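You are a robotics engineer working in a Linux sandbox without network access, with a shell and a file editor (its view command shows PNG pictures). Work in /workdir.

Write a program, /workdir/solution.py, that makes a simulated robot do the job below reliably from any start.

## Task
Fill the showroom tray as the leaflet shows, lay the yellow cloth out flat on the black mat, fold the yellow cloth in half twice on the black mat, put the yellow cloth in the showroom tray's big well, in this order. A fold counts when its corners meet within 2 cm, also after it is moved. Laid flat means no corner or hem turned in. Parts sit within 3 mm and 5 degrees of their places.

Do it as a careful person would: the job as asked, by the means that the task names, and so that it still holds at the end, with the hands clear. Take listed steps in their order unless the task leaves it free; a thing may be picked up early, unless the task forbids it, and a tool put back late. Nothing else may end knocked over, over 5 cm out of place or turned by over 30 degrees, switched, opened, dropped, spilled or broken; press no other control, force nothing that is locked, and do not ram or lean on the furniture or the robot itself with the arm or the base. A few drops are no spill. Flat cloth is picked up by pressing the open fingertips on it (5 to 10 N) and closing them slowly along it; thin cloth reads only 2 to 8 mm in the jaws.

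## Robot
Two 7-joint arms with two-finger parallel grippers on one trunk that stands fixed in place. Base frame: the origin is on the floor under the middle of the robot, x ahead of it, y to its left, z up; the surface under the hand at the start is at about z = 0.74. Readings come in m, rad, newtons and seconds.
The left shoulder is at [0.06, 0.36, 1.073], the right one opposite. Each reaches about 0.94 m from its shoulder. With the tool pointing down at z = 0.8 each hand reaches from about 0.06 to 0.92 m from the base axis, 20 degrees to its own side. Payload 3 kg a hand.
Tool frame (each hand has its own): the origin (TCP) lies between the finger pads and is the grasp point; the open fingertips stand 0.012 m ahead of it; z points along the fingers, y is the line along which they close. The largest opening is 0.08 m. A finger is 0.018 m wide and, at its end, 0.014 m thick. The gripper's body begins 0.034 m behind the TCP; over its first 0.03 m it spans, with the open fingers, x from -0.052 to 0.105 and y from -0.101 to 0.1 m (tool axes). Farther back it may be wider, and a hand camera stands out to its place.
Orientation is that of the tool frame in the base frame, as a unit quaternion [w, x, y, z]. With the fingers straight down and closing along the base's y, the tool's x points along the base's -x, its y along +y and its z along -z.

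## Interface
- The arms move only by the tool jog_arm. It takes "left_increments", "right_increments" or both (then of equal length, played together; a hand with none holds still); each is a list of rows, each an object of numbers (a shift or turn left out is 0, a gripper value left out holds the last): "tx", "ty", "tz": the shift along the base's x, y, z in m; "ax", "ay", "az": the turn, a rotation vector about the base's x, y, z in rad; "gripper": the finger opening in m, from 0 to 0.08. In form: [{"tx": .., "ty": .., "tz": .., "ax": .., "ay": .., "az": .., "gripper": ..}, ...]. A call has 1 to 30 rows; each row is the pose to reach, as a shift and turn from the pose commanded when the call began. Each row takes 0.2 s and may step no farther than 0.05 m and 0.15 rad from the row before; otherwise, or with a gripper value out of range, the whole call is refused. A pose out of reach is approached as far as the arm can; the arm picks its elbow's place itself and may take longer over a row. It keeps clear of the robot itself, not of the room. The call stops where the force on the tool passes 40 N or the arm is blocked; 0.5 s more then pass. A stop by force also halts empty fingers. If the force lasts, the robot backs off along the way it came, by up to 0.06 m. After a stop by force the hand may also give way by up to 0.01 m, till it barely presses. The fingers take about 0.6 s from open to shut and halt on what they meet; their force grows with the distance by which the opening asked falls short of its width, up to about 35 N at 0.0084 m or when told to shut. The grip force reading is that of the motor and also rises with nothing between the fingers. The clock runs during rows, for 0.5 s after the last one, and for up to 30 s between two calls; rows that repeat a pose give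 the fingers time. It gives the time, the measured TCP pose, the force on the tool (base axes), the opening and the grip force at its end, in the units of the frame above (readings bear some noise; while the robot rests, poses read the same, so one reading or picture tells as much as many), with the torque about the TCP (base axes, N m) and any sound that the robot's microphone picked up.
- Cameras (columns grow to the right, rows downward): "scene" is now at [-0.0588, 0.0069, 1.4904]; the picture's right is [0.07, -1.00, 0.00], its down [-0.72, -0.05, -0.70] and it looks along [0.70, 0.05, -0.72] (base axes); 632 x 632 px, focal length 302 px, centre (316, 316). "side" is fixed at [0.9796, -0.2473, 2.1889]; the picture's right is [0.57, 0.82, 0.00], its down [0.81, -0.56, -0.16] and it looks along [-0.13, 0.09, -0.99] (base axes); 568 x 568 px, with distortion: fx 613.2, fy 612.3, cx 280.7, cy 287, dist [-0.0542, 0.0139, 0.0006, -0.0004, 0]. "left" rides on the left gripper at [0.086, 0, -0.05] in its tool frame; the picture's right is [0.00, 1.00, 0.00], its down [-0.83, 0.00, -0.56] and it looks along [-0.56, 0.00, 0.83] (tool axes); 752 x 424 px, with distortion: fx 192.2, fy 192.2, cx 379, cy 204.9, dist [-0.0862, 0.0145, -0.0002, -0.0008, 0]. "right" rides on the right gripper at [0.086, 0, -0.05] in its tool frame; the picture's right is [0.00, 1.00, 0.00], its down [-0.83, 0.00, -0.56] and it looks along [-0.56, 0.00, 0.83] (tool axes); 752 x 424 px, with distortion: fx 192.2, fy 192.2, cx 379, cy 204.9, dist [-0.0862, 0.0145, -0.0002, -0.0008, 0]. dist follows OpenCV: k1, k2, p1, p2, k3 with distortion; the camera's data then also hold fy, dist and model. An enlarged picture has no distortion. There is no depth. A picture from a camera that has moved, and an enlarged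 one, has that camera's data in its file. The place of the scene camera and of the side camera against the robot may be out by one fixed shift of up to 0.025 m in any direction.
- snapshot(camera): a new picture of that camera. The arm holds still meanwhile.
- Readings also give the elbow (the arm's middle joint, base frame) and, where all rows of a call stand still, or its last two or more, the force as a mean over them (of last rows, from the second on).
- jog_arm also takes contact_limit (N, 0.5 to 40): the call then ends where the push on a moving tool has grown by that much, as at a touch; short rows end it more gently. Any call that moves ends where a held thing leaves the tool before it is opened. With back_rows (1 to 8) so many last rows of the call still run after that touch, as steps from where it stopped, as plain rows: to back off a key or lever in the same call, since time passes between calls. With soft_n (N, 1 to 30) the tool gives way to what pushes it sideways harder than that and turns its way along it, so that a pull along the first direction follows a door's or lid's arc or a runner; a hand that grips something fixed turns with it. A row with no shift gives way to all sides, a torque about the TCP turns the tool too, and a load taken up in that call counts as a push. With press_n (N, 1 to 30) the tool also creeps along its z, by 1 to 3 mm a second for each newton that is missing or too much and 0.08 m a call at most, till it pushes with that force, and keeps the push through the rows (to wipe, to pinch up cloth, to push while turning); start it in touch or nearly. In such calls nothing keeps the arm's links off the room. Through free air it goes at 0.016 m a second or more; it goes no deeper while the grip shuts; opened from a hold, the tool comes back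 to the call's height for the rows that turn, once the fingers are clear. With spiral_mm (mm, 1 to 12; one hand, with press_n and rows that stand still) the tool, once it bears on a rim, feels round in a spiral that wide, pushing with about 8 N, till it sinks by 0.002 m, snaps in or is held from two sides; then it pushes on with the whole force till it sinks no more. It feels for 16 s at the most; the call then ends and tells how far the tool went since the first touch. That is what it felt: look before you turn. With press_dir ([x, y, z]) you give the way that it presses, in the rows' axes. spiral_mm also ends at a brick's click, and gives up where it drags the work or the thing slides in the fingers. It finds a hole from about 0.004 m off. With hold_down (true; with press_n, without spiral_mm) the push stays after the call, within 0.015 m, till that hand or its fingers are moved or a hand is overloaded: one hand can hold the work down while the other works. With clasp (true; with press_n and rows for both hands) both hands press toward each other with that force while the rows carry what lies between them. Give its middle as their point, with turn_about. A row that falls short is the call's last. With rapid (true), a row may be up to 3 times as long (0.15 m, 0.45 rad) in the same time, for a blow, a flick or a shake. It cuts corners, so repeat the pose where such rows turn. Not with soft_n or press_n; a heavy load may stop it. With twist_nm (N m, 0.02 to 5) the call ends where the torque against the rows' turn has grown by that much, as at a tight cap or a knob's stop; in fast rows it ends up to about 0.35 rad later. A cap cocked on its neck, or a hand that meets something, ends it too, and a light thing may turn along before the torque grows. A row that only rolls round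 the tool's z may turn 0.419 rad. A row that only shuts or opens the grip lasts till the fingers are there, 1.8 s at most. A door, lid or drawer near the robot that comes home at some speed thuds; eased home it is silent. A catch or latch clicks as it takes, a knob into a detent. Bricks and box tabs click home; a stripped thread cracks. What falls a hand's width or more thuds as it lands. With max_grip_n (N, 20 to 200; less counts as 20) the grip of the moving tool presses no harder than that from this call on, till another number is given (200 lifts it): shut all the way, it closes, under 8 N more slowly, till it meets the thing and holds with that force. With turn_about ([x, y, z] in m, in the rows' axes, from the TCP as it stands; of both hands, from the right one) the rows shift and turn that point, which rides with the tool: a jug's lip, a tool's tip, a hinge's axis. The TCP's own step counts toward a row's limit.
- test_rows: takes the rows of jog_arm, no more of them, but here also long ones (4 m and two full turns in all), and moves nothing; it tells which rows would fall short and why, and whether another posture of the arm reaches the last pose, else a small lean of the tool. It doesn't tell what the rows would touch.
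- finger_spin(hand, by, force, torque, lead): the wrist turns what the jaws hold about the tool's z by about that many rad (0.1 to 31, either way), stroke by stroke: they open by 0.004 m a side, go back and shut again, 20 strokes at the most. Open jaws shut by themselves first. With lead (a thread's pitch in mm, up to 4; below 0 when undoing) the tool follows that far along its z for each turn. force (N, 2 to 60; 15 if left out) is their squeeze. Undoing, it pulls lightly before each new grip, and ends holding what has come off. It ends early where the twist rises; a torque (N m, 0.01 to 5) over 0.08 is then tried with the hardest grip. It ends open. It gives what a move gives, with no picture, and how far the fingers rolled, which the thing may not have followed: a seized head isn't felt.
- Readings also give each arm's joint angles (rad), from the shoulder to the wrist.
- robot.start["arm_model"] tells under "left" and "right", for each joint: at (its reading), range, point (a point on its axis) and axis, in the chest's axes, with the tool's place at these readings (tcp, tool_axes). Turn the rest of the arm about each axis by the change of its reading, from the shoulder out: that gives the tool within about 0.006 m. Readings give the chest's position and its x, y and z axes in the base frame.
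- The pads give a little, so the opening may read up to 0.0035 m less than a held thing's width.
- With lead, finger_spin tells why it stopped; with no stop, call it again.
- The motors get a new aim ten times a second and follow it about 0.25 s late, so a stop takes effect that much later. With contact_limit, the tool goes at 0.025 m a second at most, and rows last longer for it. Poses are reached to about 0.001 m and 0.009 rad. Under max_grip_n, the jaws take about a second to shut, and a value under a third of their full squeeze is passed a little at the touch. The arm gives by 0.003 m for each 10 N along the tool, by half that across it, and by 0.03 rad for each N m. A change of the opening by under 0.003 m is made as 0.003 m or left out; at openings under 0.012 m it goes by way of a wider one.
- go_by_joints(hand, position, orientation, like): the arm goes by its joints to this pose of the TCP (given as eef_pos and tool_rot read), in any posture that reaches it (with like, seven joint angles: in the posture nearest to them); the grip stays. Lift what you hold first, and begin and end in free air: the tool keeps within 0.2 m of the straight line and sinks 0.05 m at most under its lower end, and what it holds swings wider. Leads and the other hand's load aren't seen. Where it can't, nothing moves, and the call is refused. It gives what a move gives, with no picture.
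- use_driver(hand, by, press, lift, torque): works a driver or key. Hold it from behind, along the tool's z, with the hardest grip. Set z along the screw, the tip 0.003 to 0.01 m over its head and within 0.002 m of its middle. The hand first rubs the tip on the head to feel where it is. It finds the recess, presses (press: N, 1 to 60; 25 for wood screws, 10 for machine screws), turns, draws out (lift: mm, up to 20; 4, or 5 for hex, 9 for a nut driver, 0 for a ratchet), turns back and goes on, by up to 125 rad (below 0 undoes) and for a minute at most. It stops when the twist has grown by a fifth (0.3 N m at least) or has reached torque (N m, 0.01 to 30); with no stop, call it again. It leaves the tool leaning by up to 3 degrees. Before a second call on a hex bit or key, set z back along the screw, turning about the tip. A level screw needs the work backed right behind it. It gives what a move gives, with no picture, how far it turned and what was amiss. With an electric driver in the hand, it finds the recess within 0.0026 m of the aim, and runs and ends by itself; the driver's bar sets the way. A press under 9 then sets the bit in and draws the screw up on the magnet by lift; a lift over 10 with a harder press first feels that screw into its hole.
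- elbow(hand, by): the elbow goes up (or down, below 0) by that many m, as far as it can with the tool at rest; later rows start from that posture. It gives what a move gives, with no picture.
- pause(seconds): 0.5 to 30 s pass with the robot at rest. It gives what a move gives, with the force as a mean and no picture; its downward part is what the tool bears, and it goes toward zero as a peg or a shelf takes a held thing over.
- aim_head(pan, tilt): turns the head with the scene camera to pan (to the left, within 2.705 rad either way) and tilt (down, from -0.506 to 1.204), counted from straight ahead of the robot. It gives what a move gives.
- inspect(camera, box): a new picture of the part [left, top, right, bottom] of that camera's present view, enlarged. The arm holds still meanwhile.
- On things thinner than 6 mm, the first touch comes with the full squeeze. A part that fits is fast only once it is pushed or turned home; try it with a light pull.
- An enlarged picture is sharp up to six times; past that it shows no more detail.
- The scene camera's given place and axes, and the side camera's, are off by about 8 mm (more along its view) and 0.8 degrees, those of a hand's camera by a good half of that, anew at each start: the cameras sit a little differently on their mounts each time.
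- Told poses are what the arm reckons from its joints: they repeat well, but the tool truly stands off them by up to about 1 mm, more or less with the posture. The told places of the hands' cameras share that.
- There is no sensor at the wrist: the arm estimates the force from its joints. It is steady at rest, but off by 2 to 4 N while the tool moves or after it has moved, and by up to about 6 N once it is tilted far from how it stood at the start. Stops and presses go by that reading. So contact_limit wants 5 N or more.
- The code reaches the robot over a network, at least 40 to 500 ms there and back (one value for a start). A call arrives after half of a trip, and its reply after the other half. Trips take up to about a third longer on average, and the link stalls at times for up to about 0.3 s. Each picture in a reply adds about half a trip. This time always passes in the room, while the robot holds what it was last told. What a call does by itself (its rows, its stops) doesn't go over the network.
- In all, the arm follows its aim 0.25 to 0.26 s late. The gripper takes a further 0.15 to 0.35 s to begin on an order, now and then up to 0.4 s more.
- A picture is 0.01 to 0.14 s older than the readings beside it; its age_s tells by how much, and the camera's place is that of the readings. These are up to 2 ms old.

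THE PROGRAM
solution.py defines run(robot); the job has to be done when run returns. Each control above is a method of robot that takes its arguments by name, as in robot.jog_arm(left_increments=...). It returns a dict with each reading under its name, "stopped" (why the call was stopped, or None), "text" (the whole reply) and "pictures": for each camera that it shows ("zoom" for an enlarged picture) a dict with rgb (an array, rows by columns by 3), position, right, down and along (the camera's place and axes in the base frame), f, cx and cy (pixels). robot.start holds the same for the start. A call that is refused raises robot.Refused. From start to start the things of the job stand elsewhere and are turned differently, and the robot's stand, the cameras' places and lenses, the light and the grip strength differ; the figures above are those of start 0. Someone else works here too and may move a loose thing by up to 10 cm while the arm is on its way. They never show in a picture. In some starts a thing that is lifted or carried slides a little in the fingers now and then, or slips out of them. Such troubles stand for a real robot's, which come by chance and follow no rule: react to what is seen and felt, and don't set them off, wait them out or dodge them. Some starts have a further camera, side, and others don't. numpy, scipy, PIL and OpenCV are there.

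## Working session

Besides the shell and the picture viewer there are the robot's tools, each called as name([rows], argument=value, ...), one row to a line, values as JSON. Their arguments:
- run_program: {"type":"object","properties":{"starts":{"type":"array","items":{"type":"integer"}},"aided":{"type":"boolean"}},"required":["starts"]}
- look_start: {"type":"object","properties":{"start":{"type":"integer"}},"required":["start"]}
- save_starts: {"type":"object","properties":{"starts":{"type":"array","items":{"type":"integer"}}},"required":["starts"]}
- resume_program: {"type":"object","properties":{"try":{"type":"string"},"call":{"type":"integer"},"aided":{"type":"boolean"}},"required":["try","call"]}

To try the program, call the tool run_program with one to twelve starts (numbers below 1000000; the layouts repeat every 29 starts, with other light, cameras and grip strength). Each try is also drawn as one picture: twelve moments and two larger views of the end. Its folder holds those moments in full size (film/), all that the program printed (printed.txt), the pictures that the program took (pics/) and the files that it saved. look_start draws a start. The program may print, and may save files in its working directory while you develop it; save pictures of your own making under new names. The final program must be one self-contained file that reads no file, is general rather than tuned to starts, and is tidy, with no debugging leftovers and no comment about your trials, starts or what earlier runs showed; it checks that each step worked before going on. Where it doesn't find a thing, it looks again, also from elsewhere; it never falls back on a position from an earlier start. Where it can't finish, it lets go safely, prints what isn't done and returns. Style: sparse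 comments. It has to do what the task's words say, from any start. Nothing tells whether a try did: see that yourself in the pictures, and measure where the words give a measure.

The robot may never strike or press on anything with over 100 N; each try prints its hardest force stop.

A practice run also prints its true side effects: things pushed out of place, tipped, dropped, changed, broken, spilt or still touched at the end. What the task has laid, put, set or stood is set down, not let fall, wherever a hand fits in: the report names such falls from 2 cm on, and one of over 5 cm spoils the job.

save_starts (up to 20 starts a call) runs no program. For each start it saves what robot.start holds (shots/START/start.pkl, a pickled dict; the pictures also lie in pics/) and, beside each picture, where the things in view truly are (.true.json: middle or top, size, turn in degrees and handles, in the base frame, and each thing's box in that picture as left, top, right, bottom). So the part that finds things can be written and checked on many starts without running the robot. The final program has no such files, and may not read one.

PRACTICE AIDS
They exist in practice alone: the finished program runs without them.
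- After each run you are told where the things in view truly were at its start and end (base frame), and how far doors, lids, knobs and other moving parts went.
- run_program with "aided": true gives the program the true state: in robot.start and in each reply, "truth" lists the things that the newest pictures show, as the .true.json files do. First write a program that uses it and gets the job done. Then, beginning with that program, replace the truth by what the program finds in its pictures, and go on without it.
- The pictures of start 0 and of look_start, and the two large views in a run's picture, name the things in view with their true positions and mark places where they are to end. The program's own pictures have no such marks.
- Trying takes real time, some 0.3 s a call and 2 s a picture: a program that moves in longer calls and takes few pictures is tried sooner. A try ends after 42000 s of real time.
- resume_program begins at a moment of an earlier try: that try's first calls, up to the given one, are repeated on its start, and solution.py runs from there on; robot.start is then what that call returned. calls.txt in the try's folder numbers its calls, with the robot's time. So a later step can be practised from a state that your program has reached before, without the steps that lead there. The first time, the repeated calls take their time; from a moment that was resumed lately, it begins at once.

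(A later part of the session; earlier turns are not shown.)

```bash
cd /workdir && cut -c1-200 runs/081_start146/log.txt | head -90; cat src/e_cloth.py | head -330
```

```text
tray [ 0.6381 -0.2847  0.7482] -0.0008706107377064419 0.95695305 [ 2.5928  0.3286 -2.3019 -0.6328  1.2604 13.5275] 37.6
leaflet (array([ 0.9525, -0.285 ,  0.7402]), array([-0.867 , -0.0166,  0.4981])) 47.7
missing [] 73.9
mounts [ -2.4544  -1.0382 -11.7646   5.6226   0.7872   1.6229] [-5.4059 -6.647  -4.0512  8.2338  5.1038  0.7081] 95.6
mat [0.7297 0.2907 0.7422] -0.00036849211609447474 0.9668559
96 MOVE right charger [ 0.5608 -0.0922] yaw 0.3 pitch 0.35 0.35 -> [ 0.8461 -0.2255  0.7686  0.2609]
111   hand: shift [-0.9  0.3  0.7] err [-0.5  0.3 -0.5] yaw 0 tilt 1/1 s0.75 w 0.0325 TRUE slide [ 0. -1. -0.]
114   lowered charger [ 0.0002 -0.0004  0.0003] [0. 0.]
117   down: [0.6 0. ] err [-0.1 -0.4 -0.3] yaw 0 tilt 0/0 s0.76 true-goal [-0.2 -0.1  0.3] 47.0
117 MOVE right charger [ 0.632  -0.0874] yaw 0.0 pitch 0.2 0.2 -> [ 0.8473 -0.2741  0.7677 -0.7863]
131   hand: shift [-0.5  0.8  3.2] err [-0.5  0.9 -1. ] yaw 0 tilt 0/0 s0.69 w 0.0322 TRUE slide [ 0. -2. -2.]
134   lowered charger [-0.0003  0.0002  0.    ] [0. 0.]
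137   down: [0.6 0. ] err [-0.1 -0.3  0.7] yaw 0 tilt 0/0 s0.75 true-goal [-0.1  0.9 -0.7] 168.0
137 MOVE right green strap pack [ 0.7425 -0.014 ] yaw -0.7 pitch 0.0 0.0 -> [ 0.6381 -0.3397  0.8002 -0.5236]
153   hand: shift [ 0.3  0.1 -0.1] err [-0.1 -0.   0.2] yaw 180 tilt 0/1 s0.77 w 0.0372 TRUE slide [ 0. -0. -0.]
157   lowered green strap pack [ 0.0002 -0.0003  0.0001] [0. 0.]
160   down: [0.4 0.5] err [ 0.2 -0.4  0.2] yaw 180 tilt 0/0 s0.82 true-goal [-0.1  0.7 -0.2] -120.0
160 MOVE right charger [0.8324 0.0117] yaw 0.3 pitch 0.5 0.5 -> [ 0.8459 -0.3227  0.769  -0.7863]
176   hand: shift [0.2 0.1 0.3] err [ 0.1  0.2 -0.3] yaw 0 tilt 0/1 s0.76 w 0.0325 TRUE slide [ 0. -1.  0.]
179   lowered charger [-0.0001 -0.0002  0.0002] [0. 0.]
182   down: [0.1 0. ] err [0.2 0.1 0.7] yaw 0 tilt 0/0 s0.77 true-goal [-0.1 -0.1 -0.7] 88.0
182 MOVE right charger [0.7678 0.0496] yaw -0.0 pitch 0.2 0.2 -> [ 0.8472 -0.3741  0.7677 -0.7863]
   [195.0] stopped in row 8 (right hand): the held thing left the tool; the commanded pose is now the measured one
195   carry failed charger 0.0216 stopped in row 8 (right hand): the held thing left the tool; the commanded pose is now the measured one
201 MOVE right charger [ 0.7864 -0.0682] yaw -0.8 pitch 0.35 0.35 -> [ 0.8465 -0.3734  0.7686 -0.7863]
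216   hand: shift [0.2 0.3 0.7] err [ 0.   0.1 -0. ] yaw 0 tilt 0/1 s0.75 w 0.0325 TRUE slide [ 0. -1. -1.]
219   lowered charger [-0.0004 -0.0003  0.0005] [0. 0.]
222   down: [0.5 0. ] err [-0.4 -0.1  0.7] yaw 0 tilt 0/0 s0.75 true-goal [-0.  -0.1 -0.7] -49.0
237 MOVE right red watch head [ 0.6029 -0.1563] yaw -2.1 pitch 0.2 0.2 -> [ 0.77   -0.4166  0.7669 -1.5717]
251   hand: shift [-0.3  0.1 -0.3] err [0.5 0.1 0.2] yaw 0 tilt 0/0 s0.66 w 0.0377 TRUE slide [-1.  0.  0.]
255   lowered red watch head [ 0.0007 -0.0001  0.0002] [0. 0.]
258   down: [0.4 0. ] err [-0.6  0.1  0.7] yaw 1 tilt 0/0 s0.77 true-goal [ 1.  -0.1 -0.7] -91.0
258 MOVE right green watch head [ 0.7085 -0.1422] yaw -1.5 pitch 0.0 0.0 -> [ 0.7702 -0.2319  0.7654 -1.5717]
271   hand: shift [ 0.9 -0.2  0.3] err [-0.1  0.1  0.5] yaw -0 tilt 0/0 s0.30 w 0.0377 TRUE slide [ 0. -1. -1.]
274   lowered green watch head [-0.0003  0.0002  0.0001] [0. 0.]
277   down: [0.5 0.4] err [-0.3  0.2  0.7] yaw 0 tilt 0/0 s0.81 true-goal [-0.2 -0.1 -0.7] -90.0
277 MOVE right orange watch head [ 0.645  -0.0249] yaw -1.5 pitch 0.0 0.0 -> [ 0.7701 -0.3559  0.7654 -4.7133]
294   hand: shift [ 0.1  0.2 -0.1] err [-0.  -0.1 -0.2] yaw -0 tilt 0/0 s0.39 w 0.0377 TRUE slide [0. 0. 0.]
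297   lowered orange watch head [ 0.0001 -0.0001  0.0005] [0. 0.]
300   down: [0.3 0.6] err [ 0.3 -0.1  0.7] yaw 0 tilt 0/0 s0.76 true-goal [-0.1 -0.1 -0.7] -91.0
300 MOVE right orange strap pack [ 0.8631 -0.132 ] yaw 0.0 pitch 0.35 0.35 -> [ 0.6382 -0.2297  0.8002 -0.    ]
321   hand: shift [ 1.2 -0.1 -0.1] err [ 0.9 -0.3  0.6] yaw -0 tilt 1/1 s0.72 w 0.0216 TRUE slide [ 0.  0. -0.]
325   lowered orange strap pack [0.0004 0.0002 0.0001] [0. 0.]
328   down: [0.3 0.4] err [-1.  -0.5  0.2] yaw -0 tilt 0/0 s0.78 true-goal [ 0.8  0.7 -0.2] 0.0
328 MOVE right purple watch head [ 0.8706 -0.0686] yaw -0.3 pitch 0.65 0.65 -> [ 0.8346 -0.0764  0.7604  0.    ]
340   hand: shift [-1.3  0.3  0.9] err [-0.8  0.4 -0.7] yaw -0 tilt 1/1 s0.82 w 0.038 TRUE slide [ 0. -1. -1.]
343   lowered purple watch head [ 0.0004 -0.      0.0008] [0. 0.]
347   down: [0.3 0.1] err [-0.3 -0.1  0.7] yaw -0 tilt 0/0 s0.88 true-goal [ 0.2  0.4 -0.7] 0.0
347 MOVE right purple watch head [ 0.8387 -0.0761] yaw -0.0 pitch 0.35 0.35 -> [ 0.7701 -0.2917  0.7678 -1.5717]
362   hand: shift [ 0.4 -0.1  0.1] err [-0.2  0.2  0.1] yaw -0 tilt 0/1 s0.68 w 0.038 TRUE slide [ 0. -1. -0.]
364   lowered purple watch head [-0.0001  0.0007  0.0004] [0. 0.]
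367   down: [0.5 0.3] err [-0.1  0.6  0.7] yaw 0 tilt 0/0 s0.63 true-goal [-0.1 -0.1 -0.7] -90.0
367 MOVE right red strap pack [0.5388 0.0654] yaw -3.2 pitch 0.0 0.0 -> [ 0.706  -0.4203  0.8002 -3.1425]
390   hand: shift [-0.9  0.4  0.5] err [ 0.7 -0.1 -0.4] yaw -180 tilt 0/0 s0.74 w 0.0369 TRUE slide [ 0.  0. -0.]
397   lowered red strap pack [0.0008 0.0002 0.0005] [0. 0.]
400   down: [1.2 0.2] err [0.1 0.2 0.2] yaw 0 tilt 0/0 s0.80 true-goal [ 1.   0.3 -0.2] -90.0
400 MOVE right green strap pack [ 0.6388 -0.3388] yaw -2.1 pitch 0.0 0.0 -> [ 0.574  -0.4202  0.8002 -1.5717]
411   hand: shift [0.3 0.2 0.4] err [ 0.1  0.1 -0.2] yaw 180 tilt 0/0 s0.69 w 0.0216 TRUE slide [-0. -0. -0.]
415   lowered green strap pack [-0.0003  0.0001  0.    ] [0. 0.]
418   down: [0.5 0.2] err [-0.4  0.1  0.2] yaw -0 tilt 0/0 s0.83 true-goal [ 0.   0.2 -0.2] -90.0
418 MOVE right orange strap pack [ 0.638  -0.2295] yaw -1.6 pitch 0.0 0.0 -> [ 0.662  -0.4203  0.8002 -3.1425]
431   hand: shift [ 0.1 -0.2  0.3] err [ 0.1  0.5 -0.3] yaw 0 tilt 0/0 s0.83 w 0.0372 TRUE slide [-0. -1. -0.]
435   lowered orange strap pack [0.0004 0.0002 0.    ] [0. 0.]
438   down: [0.8 0.5] err [0.8 0.1 0.2] yaw 0 tilt 0/0 s0.75 true-goal [ 0.   0.3 -0.2] -90.0
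438 MOVE right purple strap pack [0.5906 0.0614] yaw -1.2 pitch 0.2 0.2 -> [ 0.618  -0.4202  0.8002 -0.0009]
460   hand: shift [ 0.4 -0.2 -0.4] err [0.6 0.4 0. ] yaw 180 tilt 0/0 s0.81 w 0.0372 TRUE slide [-0. -0.  0.]
464   lowered purple strap pack [-0.0001  0.0005  0.0003] [0. 0.]
466   down: [0.5 0.2] err [-0.3  0.2  0.2] yaw 0 tilt 0/0 s0.76 true-goal [ 0.   0.2 -0.2] -90.0
466 MOVE right bottle [0.6796 0.065 ] yaw -1.0 pitch 0.2 0.2 -> [ 0.848  -0.4249  0.8212 -1.0481]
486   hand: shift [ 1.2  0.  -0.9] err [ 0.8 -0.9  1.3] yaw 0 tilt 1/1 s0.73 w 0.0185 TRUE slide [-0.  0. -0.]
490   lowered bottle [-0.0001  0.0007  0.0009] [0. 0.]
492   down: [0.8 0. ] err [ 0.3 -0.6  0.2] yaw 0 tilt 0/0 s0.61 true-goal [-1.   0.9 -0.2] 163.0
495   TRAY seen-old [-0.4 -0.6  0. ] yaw 0.0016 -0.0009 s0.55 seen-true [-0.3 -0.3  0.2]
498   check red strap pack [0.9 0.5] err [-0.3  0.3  0.2] yaw 0 tilt 0/0 s0.75
498   check orange strap pack [0.9 0.4] err [0.3 0.6 0.2] yaw -0 tilt 0/0 s0.75
498   check purple strap pack [1.6 1.5] err [-0.9  1.1  0.2] yaw 1 tilt 0/0 s0.80
498   check green strap pack [0.5 0.9] err [0.2 0.3 0.2] yaw 1 tilt 0/0 s0.87
498   check red watch head [0.4 1.9] err [-1.2  0.5  0.7] yaw 3 tilt 0/0 s0.49
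498   check orange watch head [1.  0.2] err [-0.8  0.7  0.7] yaw 1 tilt 0/0 s0.38
498   check purple watch head [1.6 3. ] err [-1.3  1.   0.7] yaw -3 tilt 0/0 s0.48
498   check green watch head [1.1 0.7] err [-0.4  1.1  0.7] yaw -1 tilt 0/0 s0.50
498   check charger [0.8 0. ] err [0.8 0.  0.7] yaw 0 tilt 0/0 s0.76
498   check charger [1.2 0. ] err [-0.   0.2  0.7] yaw 0 tilt 0/0 s0.80
498   check charger [0.3 0. ] err [-0.1  0.1  0.7] yaw 0 tilt 0/0 s0.79
498   check bottle [1.4 0. ] err [0.  0.1 0.2] yaw 0 tilt 0/0 s0.83
498   check charger [0.4 0. ] err [ 0.2 -0.3  0.7] yaw 0 tilt 0/0 s0.77
FILLED


# ---------------------------------------------------------------- seeing the cloth

SIDE, CELL, FRINGE = 0.27, 0.001, 0.002
AHEAD, LEFT = np.eye(2)
Tip = collections.namedtuple('Tip', 'pos inward merit index')


class Outline:
    """The rim of the yellow area that a view shows at this height, anticlockwise in steps of a millimetre.

    Its corners are the outermost points near right, far right, far left and near left.
    """

    def __init__(self, view, z, middle):
        grid = mesh(middle - 0.33, middle + 0.33, CELL)
        pixels = view.project(np.dstack([grid, np.full(grid.shape[:2], z)]))
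        shown = view.sees(pixels, 1) & (sample(hand_mask(view), pixels) == 0)
        mask = ((sample(tint(view, 'yellow'), pixels) > 0.5) & shown).astype(np.uint8)
        mask = cv2.morphologyEx(mask, cv2.MORPH_CLOSE, np.ones((3, 3), np.uint8))
        rims = cv2.findContours(mask, cv2.RETR_EXTERNAL, cv2.CHAIN_APPROX_NONE)[0]
        rim = max(rims, key=cv2.contourArea, default=np.zeros((1, 1, 2), np.int32))
        self.z, self.area = z, cv2.contourArea(rim) * CELL ** 2
        self.found = self.area > 0.004
        if not self.found:
            return
        self.middle = grid[cv2.drawContours(0 * mask, [rim], 0, 1, cv2.FILLED) > 0].mean(0)
        self.whole = ndimage.binary_erosion(shown, iterations=3)[rim[:, 0, 1], rim[:, 0, 0]].mean() > 0.98
        loop = grid[rim[:, 0, 1], rim[:, 0, 0]][np.arange(-1, len(rim))]
        run = np.r_[0, np.cumsum(np.linalg.norm(np.diff(ndimage.gaussian_filter1d(loop, 1, axis=0), axis=0), axis=1))]
        self.points = np.stack([np.interp(np.arange(0, run[-1], CELL), run, loop[:, k]) for k in range(2)], -1)
        self.tips = [self.tip(view, k) for k in self.bends()]
        axis = along(wrap(math.radians(cv2.minAreaRect((self.points / CELL).astype(np.float32))[2]), QUARTER))
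        self.corners = np.array([self.points[np.argmax(self.points @ (ahead * axis + left * perp(axis)))]
                                 for ahead, left in ((-1, -1), (1, -1), (1, 1), (-1, 1))])
        hems = np.roll(self.corners, -1, axis=0) - self.corners
        depth = np.min([(self.points - a) @ perp(unit(hem)) for a, hem in zip(self.corners, hems)], axis=0)
        self.sides, self.dent, self.bulge = np.linalg.norm(hems, axis=1), depth.max(), -depth.min()
        self.diagonals = np.linalg.norm(self.corners[:2] - self.corners[2:], axis=1)
        self.across = unit(hems[1] - hems[3])
        self.ahead = -perp(self.across)

    def stretch(self, first, last):
        return self.points[np.arange(first, last + 1) % len(self.points)]

    def bends(self):
        back, ahead = (np.roll(self.points, n, axis=0) - self.points for n in (14, -14))
        turn = np.arctan2(ahead[:, 0] * back[:, 1] - ahead[:, 1] * back[:, 0], -(ahead * back).sum(1))
        return np.flatnonzero((turn > 0.5) & (turn == ndimage.maximum_filter1d(turn, 25, mode='wrap')))

    def tip(self, view, k):
        """A bend of the rim, with a merit that tells how much it looks like one of the cloth's own corners."""
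        sides, rough = [], 0.0
        for points in (self.stretch(k + 3, k + 28), self.stretch(k - 28, k - 3)):
            _, spread, axes = np.linalg.svd(points - points.mean(0))
            sides.append(axes[0] * np.sign(axes[0] @ (points.mean(0) - self.points[k])))
            rough += spread[1] / 5
        blunt = math.acos(np.clip(sides[0] @ sides[1], -1, 1)) - QUARTER
        patch = self.points[k] + lattice(*[np.linspace(0.006, 0.036, 11)] * 2) @ np.array(sides)
        light = sample(cv2.blur(view.rgb[..., 0], (3, 3)), view.project(np.c_[patch, np.full(len(patch), self.z)]))
        shade = light.std() / max(light.mean(), 1)
        merit = math.exp(-(blunt / (0.5 if blunt > 0 else 1.0)) ** 2 - (rough / 0.004) ** 2 - (shade / 0.12) ** 2)
        return Tip(self.points[k], unit(sides[0] + sides[1]), merit, k)

    def edge_point(self, direction, start=None):
        """Where a line from the middle leaves the cloth in this direction."""
        offsets = self.points - (self.middle if start is None else start)
        return self.points[np.argmax(offsets @ direction - 30 * np.abs(offsets @ perp(direction)))] - FRINGE * direction

    def foothold(self, direction):
        """A spot far out in this direction, and an opening, at which both fingertips stand well on the cloth."""
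        rim = self.points.astype(np.float32)
        for opening, ahead in itertools.product((0.07, 0.04, 0.01), np.arange(0.2, -0.01, -0.005)):
            spot, aside = self.middle + ahead * direction, (opening / 2 + 0.007) * perp(direction)
            if all(cv2.pointPolygonTest(rim, tuple(map(float, tip)), True) > 0.02 for tip in (spot - aside, spot + aside)):
                break
        return spot, opening


def front_edge(view, mat, table):
    """How far ahead the table begins: at the first big change of colour on this side of the mat."""
    grid = mesh(mat.pos[:2] - [MAT.half[0] + 0.15, 0.15], mat.pos[:2] + [-MAT.half[0] - 0.012, 0.15], 0.002)[::-1]
    pixels = view.project(np.dstack([grid, np.full(grid.shape[:2], table)]))
    colours = sample(view.rgb, pixels).astype(float)
    clear = view.sees(pixels, 1) & (sample(hand_mask(view), pixels) == 0) & (sample(tint(view, 'yellow'), pixels) < 0.1)
    clear &= clear[:5].all(0)
    change = np.linalg.norm(colours - np.median(colours[:5], axis=0), axis=-1)
    steps = np.flatnonzero((((change > 35) & clear).sum(1) > 0.6 * clear.sum(1)) & (clear.sum(1) > 15))
    return [grid[step, 0, 0] for step in steps[:1]]


# ---------------------------------------------------------------- handling the cloth

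SPLAY = 0.28  # by which hands that work side by side lean apart
LEVEL = np.array([0, -1.5, 0])  # the tilt that points the fingers ahead
CLAMP = np.array([-QUARTER, -SPLAY, 0])  # the right hand's angles before that tilt
WAY_IN = (0.035, 0.07, 0.16, 0), (0.045, 0.07, 0.14, 0.5), (0.045, 0.06, 0.11, 1), (0.045, 0.015, 0.001, 1), (0, 0, 0.001, 1)
PACKET_OVER = 0.042  # how far the packet's corners hang over the table's edge to be clamped


class Hands:
    """Moves with cloth in the fingers. A grip is the fingertips' offset from the held middle, and the hand's angles."""

    def __init__(self, room):
        self.room, self.rig = room, room.rig
        self.surface, self.push = room.mat.pos[2], 0
        self.bench = np.array([room.mat.pos[0] - 0.05, max(0.03, room.tray.pos[1] + 0.27)])

    def toe(self, arm, spot, yaw, pitches):
        """The pose with the fingertips' lowest edge on this spot, at the first of these pitches in reach."""
        for pitch in pitches:
            toe = tool_rot([yaw, pitch, 0]) @ [-0.009 * np.sign(pitch), 0, TIP]
            pose = arm.unwrap(np.r_[at(spot, self.surface + 0.001) - toe, yaw, pitch, 0])
            if min(arm.slack([pose, raised(pose, 0.05)])) > 0.008:
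                return pose
        return None

    def held(self, grips, middle, rise, tilt=0 * UP):
        """Poses for these grips; a hand leans toward its shoulder as far as it must to get there."""
        poses = {}
        for arm, (offset, angles) in grips.items():
            point, axis = at(middle + offset, self.surface + rise), at(perp(along(arm.azimuth(middle + offset))), 0)
            for lean in np.arange(0, 0.31 + min(3 * rise, 0.4), 0.05):
                rot = rot_vec(-lean * axis) @ rot_vec(tilt) @ tool_rot(angles)
                poses[arm] = np.r_[point - TIP * rot[:, 2], tool_angles(rot, angles[0])]
                if arm.slack(poses[arm]) > 0.015:
                    break
        return poses

    def fits(self, poses):
        return all(pose is not None and arm.slack(pose) > 0.005 and
                   min(self.room.gaps(arm, raised(pose, 0.004), 0.04, self.room.parts).values()) > 0
                   for arm, pose in poses.items())

    def grips(self, arms):
        """The held middle and the grips, as the hands stand."""
        tips = {arm: (arm.pos + TIP * arm.rot[:, 2])[:2] for arm in arms}
        middle = np.mean(list(tips.values()), axis=0)
        return middle, {arm: (tips[arm] - middle, arm.angles.copy()) for arm in arms}

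    @staticmethod
    def turned(grips, by):
        return {arm: (rot_z(by)[:2, :2] @ offset, angles + [by, 0, 0]) for arm, (offset, angles) in grips.items()}

    def rise(self, arms, by=0.1):
        return self.rig.go({arm: [raised(arm.pose, min(by, 0.02)), raised(arm.pose, by)] for arm in arms}, speed=0.1)

    def withdraw(self):
        """Bring both hands up and well apart."""
        rig = self.rig
        low = [arm for arm in rig.arms if arm.pos[2] < self.surface + 0.1]
        if low:
            self.rise(low)
        line = (rig.left.pos - rig.right.pos)[:2]
        if line[1] < 0.3:
            rig.go({arm: [arm.pose + np.r_[arm.side * (0.02 * unit(line) + aside * LEFT), aside / 5, 0, 0, 0] for aside in (0, 0.12)]
                    for arm in rig.arms})

    def approach(self, poses, opening):
        """Bring the open hands over these poses; tell whether they got there."""
        room, rig = self.room, self.rig
        self.withdraw()
        for arm in rig.arms:
            if arm not in poses:
                room.park(arm)
        for arm, pose in poses.items():
            apart = at(arm.side * 0.12 * LEFT * (len(poses) - 1), 0.13)
            if not room.travel(arm, pose + np.r_[apart, 0, 0, 0], opening):
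                return False
        return rig.go({arm: [raised(pose, 0.06)] for arm, pose in poses.items()}, opening=opening)

    def land(self, poses, force):
        """Press the fingertips down with this force, over and above what the arms read in free air."""
        if not self.rig.go({arm: [raised(pose, 0.006)] for arm, pose in poses.items()}, speed=0.07):
            return False
        self.push = force + float(np.clip(max(arm.read('ft_force')[2] for arm in poses), 0, 5))
        for _ in range(3):
            self.press(poses, [next(iter(poses)).opening] * 5)
            note('landed', self.push, poses)
            if min(arm.read('ft_force')[2] for arm in poses) > self.push - 2.5:
                break
        return not self.rig.last['stopped']

    def press(self, arms, openings, drift=0 * AHEAD):
        """Take the pressing fingers through these openings; the hand drifts in step with them."""
        rows = {}
        for arm in arms:
            rows[arm] = [dict(zip(('gripper', 'tx', 'ty'), map(float, np.r_[w, drift * (w - arm.opening)])))
                         for w in openings]
            arm.opening = float(openings[-1])
        return self.rig.jog(rows, press_n=self.push, press_dir=[0, 0, -1], max_grip_n=200)

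    def rub(self, arm, *shifts):
        """Move the landed fingertips slowly along, pressing."""
        return arm.go(*[arm.pose + np.r_[shift, 0, 0, 0, 0] for shift in shifts], speed=0.025, press_n=self.push, press_dir=[0, 0, -1])

    def shut(self, arms):
        """Close the landed fingers slowly, and lift them clear."""
        if self.press(arms, np.r_[np.arange(next(iter(arms)).opening, 0, -0.005)[1:], 0, 0, 0])['stopped']:
            self.press(arms, [0] * 4)
        self.rise(arms, 0.012)
        note('pinched', *[arm.width for arm in arms])

    def pinch(self, poses, toward=None):
        """Gather the top layer between the fingertips; a hand that misses tries again, a little toward that point."""
        empty, opening = poses, 0.04
        if not self.approach(poses, opening):
            return False
        for force in (5.5, 7.5, 9):
            if not self.land(empty, force):
                break
            self.shut(empty)
            empty = {arm: pose if toward is None else pose + np.r_[0.012 * unit(toward - pose[:2]), 0, 0, 0, 0]
                     for arm, pose in empty.items() if not self.holds(arm)}
            if not empty:
                return True
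            for arm in empty:
                arm.grip(opening)
        self.let_go(poses)
        return False

    @staticmethod
    def holds(arm):
        return 0.0008 < arm.width < 0.02

    def jaws(self, arms, openings):
        self.rig.jog({arm: [{'gripper': float(w)} for w in openings] for arm in arms}, max_grip_n=200)
        for arm in arms:
            arm.opening = float(openings[-1])

    def let_go(self, arms):
        self.jaws(arms, np.maximum((0.012, 0.02, 0.025, 0.025, 0.025), max(arm.opening for arm in arms)))
        self.rise(arms, 0.05)
        self.rig.go({arm: [raised(arm.pose, 0.05)] for arm in arms}, speed=0.05, opening=0.08)

    def carry(self, grips, *place, **options):
        """Take the held cloth to this middle, rise and tilt; if that fails, put it down."""
        poses = self.held(grips, *place)
        for _ in range(3):
            self.rig.go({arm: [pose] for arm, pose in poses.items()}, **options)
            if not all(map(self.holds, grips)):
                break
            if 'contact_limit' in options or all(norm(arm.pos - pose[:3]) < 0.015 for arm, pose in poses.items()):
                return True
            if not any(arm.lost for arm in grips):
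                break
        note('carry failed', self.rig.last['stopped'], *[arm.width for arm in grips])
        self.put_down(list(grips))
        return False

    def put_down(self, arms):
        """Feel the way down to the free part of the table with whatever is still held, and let go."""
        if any(map(self.holds, arms)):
            middle = self.grips(arms)[0]
            shift, drop = np.maximum(self.bench - middle, (-1, 0)), self.surface + 0.05 - min(arm.pos[2] for arm in arms)
            lift = (0.25 + drop) * (self.room.off_tray(middle) < 0.05)
            for step in (at(0 * shift, lift), at(shift + 0.04 * AHEAD, 0), at(-0.12 * AHEAD, drop - lift)):
                self.rig.go({arm: [arm.pose + np.r_[step, 0, 0, 0]] for arm in arms}, speed=0.05, contact_limit=12)
        self.let_go(arms)

    def lay(self, grips, end, way, length, tilt):
        """Lay the hanging cloth out behind the hands, which go that way to the end."""
        tilt = tilt * at(perp(way), 0)
        return self.carry(grips, end - (length + 0.04) * way, length + 0.01, tilt, speed=0.15) and \
            self.carry(grips, end - 0.04 * way, 0.022, tilt / (1 + (length > 0.2)), speed=0.11) and \
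            self.carry(grips, end, 0.009, tilt * (length < 0.2), speed=0.06)

    def follow(self, grips, origin, way, *path):
        """Carry the cloth through these steps: distance that way from the origin, rise, and tilt of the hands."""
        return all(self.carry(grips, origin + ahead * way, rise, tilt * at(perp(way), 0), speed=0.08) for ahead, rise, tilt in path)

    def clamp(self, spot):
        """Take all layers that overhang the table's edge here between the level fingers of the right hand."""
        arm = self.rig.right
        way_in = [self.held({arm: (-np.array(short), CLAMP)}, spot, rise, tilt * LEVEL)[arm] for *short, rise, tilt in WAY_IN]
        if arm.go(*way_in[:-1], speed=0.12, opening=0.08) and arm.go(way_in[-1], speed=0.04, contact_limit=12):
            note('open', self)
            self.jaws([arm], np.r_[np.arange(0.07, 0, -0.005), 0, 0, 0])
            note('open', self)
            if self.holds(arm):
                return True
        arm.grip(0.08)
        arm.go(*[pose for pose in way_in[-2::-1] if pose[2] > arm.pos[2] - 0.02], speed=0.12)
        return False

    def hoist(self, arms, rise):
        """Lift the clamped cloth, and turn the right hand's fingers down on the way; tell the held middle and the grips."""
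        (middle, grips), right = self.grips(arms), self.rig.right
        for ahead, up, tilt in ((0.01, 0.05, 1), (0.06, 0.12, 0.5), (0.1, rise, 0)):
            grips[right] = grips[right][0], tool_angles(rot_vec(tilt * LEVEL) @ tool_rot(CLAMP), CLAMP[0])
            if not self.carry(grips, middle + ahead * AHEAD, up, speed=0.07):
                return middle, None
        return middle, grips

    def unclamp(self, arms, way):
        """Let go so that the clamped flap falls that way."""
        self.jaws(arms, (0.012, 0.02, 0.03, 0.03, 0.03))
        self.rig.go({arm: [arm.pose + np.r_[ahead * way * (arm.side < 0), up, 0, 0, 0] for ahead, up in ((0.015, 0.01), (0.035, 0.05))]
                     for arm in arms}, speed=0.04)
        note('open', self)

    def slide(self, spot, opening, shift):
        """Draw the cloth along under the open fingertips."""
        for pitch, arm, turn in itertools.product((0, 0.15, 0.3, 0.45, 0.6), self.rig.arms, (0, math.pi)):
            start, end = (self.toe(arm, p, heading(shift) + turn, [pitch]) for p in (spot, spot + shift + 0.008 * unit(shift)))
            if self.fits({arm: start}) and self.fits({arm: end}) and abs(start[3] - end[3]) < 1:
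                if not (self.approach({arm: start}, opening) and self.land({arm: start}, 4.5)):
                    return False
                self.rub(arm, shift + 0.008 * unit(shift), shift)
                return self.rise([arm], 0.06)
        return False


class Folder(Hands):
    def __init__(self, room):
        super().__init__(room)
        self.where, self.home = room.mat.pos[:2], room.mat.pos[:2] - [0.03, 0.033]
        self.rucks, self.missed, self.areas = [], [], []
        self.folds = self.moves = 0
        self.over_edge = self.laid = self.folded = False
        self.chance = np.random.default_rng(0)

    # -- looking

    def view_of(self, spot):
        """A picture from straight above, clear of the fingers."""
        room, rig = self.room, self.rig
        arm = rig.left if spot[1] > room.tray.pos[1] + 0.2 else rig.right
        self.withdraw()
```

```bash
cd /workdir && sed -n '330,700p' src/e_cloth.py
```

```text
        self.withdraw()
        room.park(rig.other(arm))
        yaw = arm.azimuth(spot)
        eye = at(spot - 0.1 * along(yaw), self.surface + 0.35)
        room.travel(arm, np.r_[eye - tool_rot([yaw, 0.6, 0]) @ LENS_PLACE, yaw, 0.6, 0], 0.08)
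        return arm.camera.zoom(cube(at(spot, self.surface), [0.24, 0.24, 0]))

    def look(self):
        room = self.room
        for self.where in (self.where, room.mat.pos[:2], self.bench, room.tray.pos[:2]):
            for _ in range(3):
                view = self.view_of(self.where)
                cloth = Outline(view, room.floor(self.where) + 0.004, self.where)
                room.fronts += front_edge(view, room.mat, room.table)
                if not cloth.found:
                    break
                off, self.where = norm(cloth.middle - self.where), cloth.middle
                if cloth.whole and off < 0.1:
                    break
            if cloth.found:
                note('look', cloth, self)
                return cloth
        raise Trouble('the cloth was not found')

    def hanging(self, middle, rise):
        """The length and the area of the cloth as it hangs from the hands, seen from the head."""
        points = lattice([middle[0]], middle[1] + np.arange(-0.2, 0.2, 0.004), self.surface + np.arange(rise, 0, -0.004))
        view = self.rig.head.zoom(points)
        mask = sample(tint(view, 'yellow'), view.project(points)).reshape(100, -1) > 0.5
        note('hanging', view)
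        return 0.004 * np.sum(mask.sum(0) > 10), 0.004 ** 2 * mask.sum()

    # -- laying it flat

    def pairs(self, cloth):
        """Ways to take two tips of the cloth: (merit, spots for the left and the right hand, side that they lie on)."""
        for a, b in itertools.permutations(cloth.tips, 2):
            line, span = unit(a.pos - b.pos), norm(a.pos - b.pos)
            way = np.sign((cloth.middle - a.pos) @ perp(line))
            spots = np.array([tip.pos + 0.024 * tip.inward + 0.008 * way * perp(line) for tip in (a, b)])
            if norm(spots[0] - spots[1]) < 0.095 or abs(wrap(heading(spots[0] - spots[1]) - 1.75)) > 1.15:
                continue
            first, last = (a.index, b.index)[::-int(way)]
            between = cloth.stretch(first, last + len(cloth.points) * (last < first))
            notch = np.max((between - a.pos) @ perp(line) * way)
            spoilt = sum(norm(spot - other) < 0.035 for spot in spots for other in self.rucks + self.missed)
            hem = math.exp(-((len(between) * CELL - SIDE) / 0.035) ** 2) * (cloth.area > 0.4 * SIDE ** 2)
            merit = a.merit + b.merit + (1 + hem) * math.sqrt(a.merit * b.merit) + min(span, SIDE) + 0.5 * hem - \
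                25 * notch - 0.5 * (way > 0) - 0.4 * spoilt - 3 * (span > 0.3 and cloth.area > 0.7 * SIDE ** 2)
            yield merit + self.chance.normal(0, 0.2 * (len(self.areas) > 4)), spots, way

    def stance(self, spots):
        """Poses of both hands on these spots, back to back, if there are any."""
        line = spots[0] - spots[1]
        for skew in (0, -0.25, 0.25, -0.5, 0.5, -0.7):
            yaw, room = heading(line) + skew, norm(line) * math.cos(skew)
            poses = {arm: self.toe(arm, spot, yaw + math.pi * (arm.side < 0), (0, -0.15, -0.3)[2 * (room < 0.19):])
                     for arm, spot in zip(self.rig.arms, spots)}
            if room > 0.094 and abs(wrap(yaw - 1.75)) < 1 and self.fits(poses):
                return poses
        return None

    def choose(self, cloth):
        """The best pair of tips, with the shift that first brings it within reach."""
        options = []
        for merit, spots, way in sorted(self.pairs(cloth), key=lambda pair: -pair[0])[:8]:
            toward = self.bench - spots.mean(0)
            shifts = [size * unit(toward) for size in np.r_[0, np.arange(0.04, norm(toward) + 0.04, 0.03)]]
            shift = next((shift for shift in shifts if self.stance(spots + 0.7 * shift)), None)
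            if shift is not None:
                options.append((merit - 0.5 * (1 + self.moves) ** 2 * shift.any(), spots, way, shift))
        return max(options, key=lambda option: option[0], default=None)

    def spread(self, cloth):
        """Take two tips, pull the cloth taut between them and lay it out."""
        rig, arms, choice = self.rig, self.rig.arms, self.choose(cloth)
        if choice is None or len(self.areas) > 1 and max(self.areas[-2:] + [cloth.area]) < 0.5 * SIDE ** 2:
            return self.fetch(cloth)
        merit, spots, way, shift = choice
        note('pair', round(merit, 2), *spots, way, shift)
        if shift.any():
            return self.move(cloth, shift)
        if not self.pinch(self.stance(spots), toward=cloth.middle):
            return self.missed.extend(spots)
        middle, grips = self.grips(arms)

        def apart(width, spacing):
            return {arm: (arm.side * spacing / 2 * LEFT, np.array([arm.side * QUARTER, -0.3 * (width < 0.19), 0]))
                    for arm in arms}

        width = 2 * norm(grips[rig.left][0]) - 0.003
        self.areas.append(cloth.area)
        self.where, self.rucks, self.missed, self.moves = self.bench, [], [], 0
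        if not (self.carry(grips, middle, 0.12, speed=0.15) and self.carry(apart(width, width), self.bench, 0.3) and
                self.carry(apart(width, 0.36), self.bench, 0.3, speed=0.025, contact_limit=5)):
            return None
        width = 2 * norm(self.grips(arms)[1][rig.left][0]) - 0.008
        length, area = self.hanging(self.bench, 0.3)
        note('taut', round(width, 3), round(length, 3), round(area / SIDE ** 2, 2))
        grips = apart(width, width)
        # Held by a whole hem, it is let go over the table's edge, where the pinched rucks fall open.
        self.over_edge = not self.over_edge and way < 0 and 0.2 < width < SIDE and area > 0.68 * SIDE ** 2 and length > 0.19
        if self.over_edge:
            end, way, tilt = np.array([self.room.front - 0.03, self.home[1]]), -AHEAD, 0.6
        else:
            ends = [np.array([self.room.front + ahead, self.bench[1] + max(0, width / 2 - 0.13)]) for ahead in np.arange(0.3, 0.23, -0.01)]
            end, way, tilt = next((end for end in ends if self.fits(self.held(grips, end, 0.009))), ends[-1]), AHEAD, 0
            self.rucks = [end + offset for offset, _ in grips.values()]
        self.where = end - 0.11 * way
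        if self.lay(grips, end, way, np.clip(length, 0.21, 0.25), tilt):
            self.let_go(arms)
        return None

    def smooth(self, cloth):
        """Stroke a curled corner out while the other hand holds the cloth down."""
        curled = np.argmin(np.linalg.norm(cloth.corners - cloth.middle, axis=1))
        way = unit(cloth.middle - cloth.corners[curled - 2])
        order, stroke = 1 if way[1] < 0 else -1, np.r_[0.075 * way, 0, 0, 0, 0]
        holder, hand = self.rig.arms[::order]
        poses = self.stance((cloth.middle + np.outer((0.005, 0.125), way))[::order])
        if poses is None or not self.fits({hand: poses[hand] + stroke}):
            return self.spread(cloth)
        self.over_edge = False
        if self.approach(poses, 0) and self.land({holder: poses[holder]}, 11):
            self.rig.jog({holder: [{'tx': 0.0}] * 2}, press_n=self.push, press_dir=[0, 0, -1], hold_down=True)
            if self.land({hand: poses[hand]}, 3):
                self.rub(hand, stroke[:2])
        for arm in (hand, holder):
            self.rise([arm], 0.04)
        return None

    def move(self, cloth, shift):
        """Draw the whole cloth along by its leading side."""
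        self.moves += 1
        if self.moves < 6 and self.slide(*cloth.foothold(unit(shift)), shift):
            self.where, self.rucks = cloth.middle + shift, [ruck + shift for ruck in self.rucks]
        else:
            self.fetch(cloth)

    def fetch(self, cloth):
        """Lift the cloth by one tip, so that its folds fall open, and lay it out where both hands get at it."""
        tips = [(tip.merit, tip.pos + 0.026 * tip.inward) for tip in cloth.tips] + [(0, cloth.middle)]
        tips.sort(key=lambda tip: sum(norm(tip[1] - other) < 0.03 for other in self.missed) - tip[0])
        arms = self.rig.arms[::1 if cloth.middle[1] > self.bench[1] - 0.08 else -1]
        for (_, spot), arm, turn in itertools.product(tips, arms, (0, 0.8, 1.6, 2.4)):
            square = heading(spot - cloth.middle) + turn
            pose = self.toe(arm, spot, square, (0, 0.3, 0.6))
            if pose is not None:
                pose[2] += self.room.floor(spot) - self.room.table
            if self.fits({arm: pose}):
                break
        else:
            raise Trouble('the cloth is out of reach')
        note('fetch', arm.name, spot)
        if not self.pinch({arm: pose}, toward=cloth.middle):
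            return self.missed.append(spot)
        middle, grips = self.grips([arm])
        end = np.array([self.room.front + 0.13, self.bench[1] + 0.185 + 0.035 * arm.side])
        upright = {arm: (0 * end, arm.angles * [1, 0, 0])}
        upright[arm][1][0] = arm.azimuth(end) + arm.side * np.clip(arm.side * (arm.angles[0] - arm.azimuth(middle)), 1, 4)
        self.where, self.rucks, self.missed, self.areas, self.moves = end - 0.18 * LEFT, [end], [], [], 0
        if self.carry(grips, middle, 0.2, speed=0.12) and self.carry(grips, end - 0.37 * LEFT, 0.38, speed=0.15) and \
                self.lay(upright, end, LEFT, 0.33, 0):
            self.let_go([arm])
        return None

    # -- folding

    def fold_once(self, cloth):
        """Lift the flat cloth by the middles of its side hems, and lay it down doubled."""
        across, poses = cloth.across, {}
        for arm, middle in zip(self.rig.arms, (cloth.corners[2:].mean(0), cloth.corners[:2].mean(0))):
            spot = cloth.edge_point(arm.side * across, middle) - arm.side * 0.008 * across
            spot += perp(across) * ((middle - spot) @ perp(across))
            poses[arm] = self.toe(arm, spot, heading(arm.side * across), (0, -0.15, -0.3, -0.35))
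        if not self.fits(poses):
            return self.move(cloth, self.home - 0.025 * AHEAD - cloth.middle)
        if not self.pinch(poses):
            return None
        middle, grips = self.grips(poses)
        square, self.where = self.turned(grips, QUARTER - heading(across)), self.home
        self.over_edge = self.laid = self.folded = self.moves = False
        if self.carry(grips, middle, 0.145, speed=0.12) and self.lay(square, self.home, AHEAD, SIDE / 2, 0.3):
            self.rig.pause(1.5)
            self.take_end(square)
        return None

    def take_end(self, grips):
        """Lay the strip with its left corners over the table's edge, and bring the right hand round to those."""
        room, (left, right), way = self.room, self.rig.arms, along(QUARTER / 2)
        corner = np.array([room.front - 0.032, max(0.08, room.tray.pos[1] + 0.35)])
        end = corner + 0.122 * way - SIDE / 2 * perp(way)
        for share in np.linspace(0, 1, 4):
            slant = self.turned(grips, share * heading(way))
            slant[left] = slant[left][0] * (1 - 0.04 * share), np.array([QUARTER, -SPLAY, 0])
            if not self.carry(slant, (1 - share) * (self.home - 0.11 * AHEAD) + share * (end - 0.16 * way), 0.145, speed=0.1):
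                return
        self.where = end - SIDE / 4 * way
        if not self.follow(slant, end, way, (-0.035, 0.022, 0.15), (0, 0.011, 0.1)):
            return
        self.let_go([right])
        over = self.held({right: (0 * way, CLAMP)}, corner - [0, 0.065], 0.16)[right]
        right.go(level(right.pose, over[2]), over)
        for _ in range(2):
            strip = Outline(right.camera.zoom(cube(at(corner + 0.05 * AHEAD, self.surface), [0.07, 0.1, 0])), self.surface, corner)
            if not strip.found:
                break
            a, b = (strip.edge_point(side * LEFT, np.array([room.front + 0.004, corner[1]])) for side in (1, -1))
            corner = (a + b) / 2 + perp(a - b) / 2 + 0.004 * LEFT
            note('corner', LAST[0], corner, corner)
            if self.clamp(np.array([room.front - 0.006, corner[1]])):
                middle, grips = self.hoist([left, right], 0.26)
                return grips and self.fold_again(grips, corner - middle, -perp(way))
        self.let_go([left])

    def lying_corner(self, arm, near, outward):
        """The corner of the cloth on the mat that lies farthest out this way, as this hand sees it."""
        grid = mesh(near - 0.05, near + 0.05, CELL)
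        points = np.dstack([grid, np.full(grid.shape[:2], self.surface + 0.002)])
        view = arm.camera.zoom(points)
        cloth = grid[ndimage.binary_opening(sample(tint(view, 'yellow'), view.project(points)) > 0.5)]
        out = cloth @ outward
        corner = cloth[out > out.max() - 0.006].mean(0) + 0.004 * outward if len(cloth) else near
        note('corner', view, near, corner)
        return corner

    def fold_again(self, grips, corner, length):
        """Lay the hanging strip's free end on the mat, and bring the held end down onto it.

        The held corner's offset and the strip's lengthwise direction are those at which it was taken.
        """
        way, start = along(-0.33), np.maximum(self.room.mat.pos[:2] - MAT.half[:2] + [0.035, 0.14], 0.14)
        self.where = start + 0.07 * way
        if not self.follow(self.turned(grips, heading(way) - heading(length)), start, way, (-0.04, 0.26, 0), (0, 0.232, 0),
                           (0.1, 0.187, 0), (0.17, 0.12, 0), (0.115, 0.117, 0)):
            return
        left, right = (self.lying_corner(arm, start + 0.025 * way + arm.side * SIDE / 4 * perp(way), unit(arm.side * perp(way) - way)) for arm in grips)
        way = unit(way - 2 * perp(unit(left - right)))
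        turn = heading(way) - heading(length)
        note('turn', heading(way), corner)
        if self.follow(self.turned(grips, turn), right - rot_z(turn)[:2, :2] @ (corner + 0.003 * LEFT), way, (0.025, 0.045, -0.1), (0.006, 0.016, -0.15)):
            self.unclamp(grips, -along(turn))
            self.folds = 2

    def shove(self, cloth, by):
        """Push the packet by its last fold, to bring it this much nearer to the table's edge."""
        arm, way = self.rig.left, unit(cloth.ahead + AHEAD)
        poses = {arm: self.toe(arm, cloth.edge_point(way) + 0.02 * way, heading(cloth.ahead) + math.pi, (0, -0.15))}
        if self.fits(poses) and self.approach(poses, 0.08) and self.land(poses, 4):
            start = raised(arm.pose, 0.0015)
            arm.go(start, start - np.r_[(by / way[0] + 0.018) * way, 0, 0, 0, 0], speed=0.03)
            note('shoved', self)
            arm.go(arm.pose + np.r_[0.015 * way, 0.002, 0, 0, 0], speed=0.03)
            self.where = cloth.middle - by * way

    def stow(self, cloth):
        """Take the packet by its four corners where they overhang, and lay it out in the big well."""
        room, arm, way = self.room, self.rig.right, along(self.room.tray.yaw + QUARTER / 2)
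        spot = np.array([min(room.front - 0.006, cloth.points[:, 0].min() + 0.036), cloth.middle[1]])
        spot[1] = np.mean([cloth.edge_point(side * LEFT, spot)[1] for side in (1, -1)])
        grips = {arm: (0 * way, np.array([heading(way) - QUARTER, max(heading(cloth.middle - spot) - SPLAY, -0.2), 0]))}
        note('stow', spot, grips[arm][1])
        if self.approach(self.held({arm: (0 * way, CLAMP)}, spot - WAY_IN[0][:2], 0.1), 0.08) and self.clamp(spot) and self.hoist([arm], 0.21)[1]:
            self.where = room.tray.pos[:2]
            if self.follow(grips, self.where, way, (-0.11, 0.21, 0), (-0.11, 0.18, 0), (-0.07, 0.148, 0.1),
                           (0.027, 0.045, 0.2), (0.052, 0.02, 0.2)):
                self.unclamp([arm], way)

    # -- the whole

    @staticmethod
    def measures(cloth, depth, width, short, long, flaw):
        """Whether the cloth lies as a neat rectangle of this size, square to the robot."""
        off = cloth.sides - [depth, width, depth, width]
        return -short < off.min() and off.max() < long and cloth.dent < flaw and cloth.bulge < 0.02 and \
            (depth < SIDE or abs(heading(cloth.corners[1] - cloth.corners[0])) < 0.3)

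    def flat(self, cloth):
        return self.measures(cloth, SIDE, SIDE, 0.012, 0.02, 0.008) and cloth.diagonals.min() > 0.372 and cloth.area > SIDE ** 2

    def on_mat(self, cloth):
        return self.room.off_mat(cloth.points).max() < 0.008 * bool(self.folds)

    def in_well(self, cloth):
        tray = self.room.tray
        return rim_distance((cloth.points - tray.pos[:2]) @ tray.rot[:2, :2], (0.087, 0.089), 0).max() < 0.006

    def finish(self):
        for _ in range(100):
            cloth = self.look()
            if self.folds == 2 and self.measures(cloth, SIDE / 2, SIDE / 2, 0.025, 0.025, 0.03):
                if self.in_well(cloth):
                    return
                self.folded = self.folded or self.on_mat(cloth)
                if self.folded and self.moves < 5 and self.room.off_mat(cloth.middle) < 0.03:
                    overhang = self.room.front - cloth.corners[:, 0].min()
                    self.moves += 1
                    if overhang > PACKET_OVER - 0.013:
                        self.stow(cloth)
                    else:
                        self.shove(cloth, PACKET_OVER - overhang)
                    continue
            self.folds, self.laid = 0, self.flat(cloth) and (self.laid or self.on_mat(cloth))
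            if self.room.off_tray(cloth.points).min() < 0:
                self.fetch(cloth)
            elif cloth.points[:, 0].min() < self.room.front + 0.004:
                self.move(cloth, max(0.06, self.home[0] + SIDE / 2 - cloth.edge_point(AHEAD)[0]) * AHEAD)
            elif self.over_edge and cloth.area > 0.95 * SIDE ** 2 and cloth.diagonals.min() < 0.372:
                self.smooth(cloth)
            elif not self.flat(cloth):
                self.spread(cloth)
            elif not self.laid:
                self.move(cloth, self.home - cloth.middle)
            else:
                self.fold_once(cloth)
        raise Trouble('the cloth would not come right')
```

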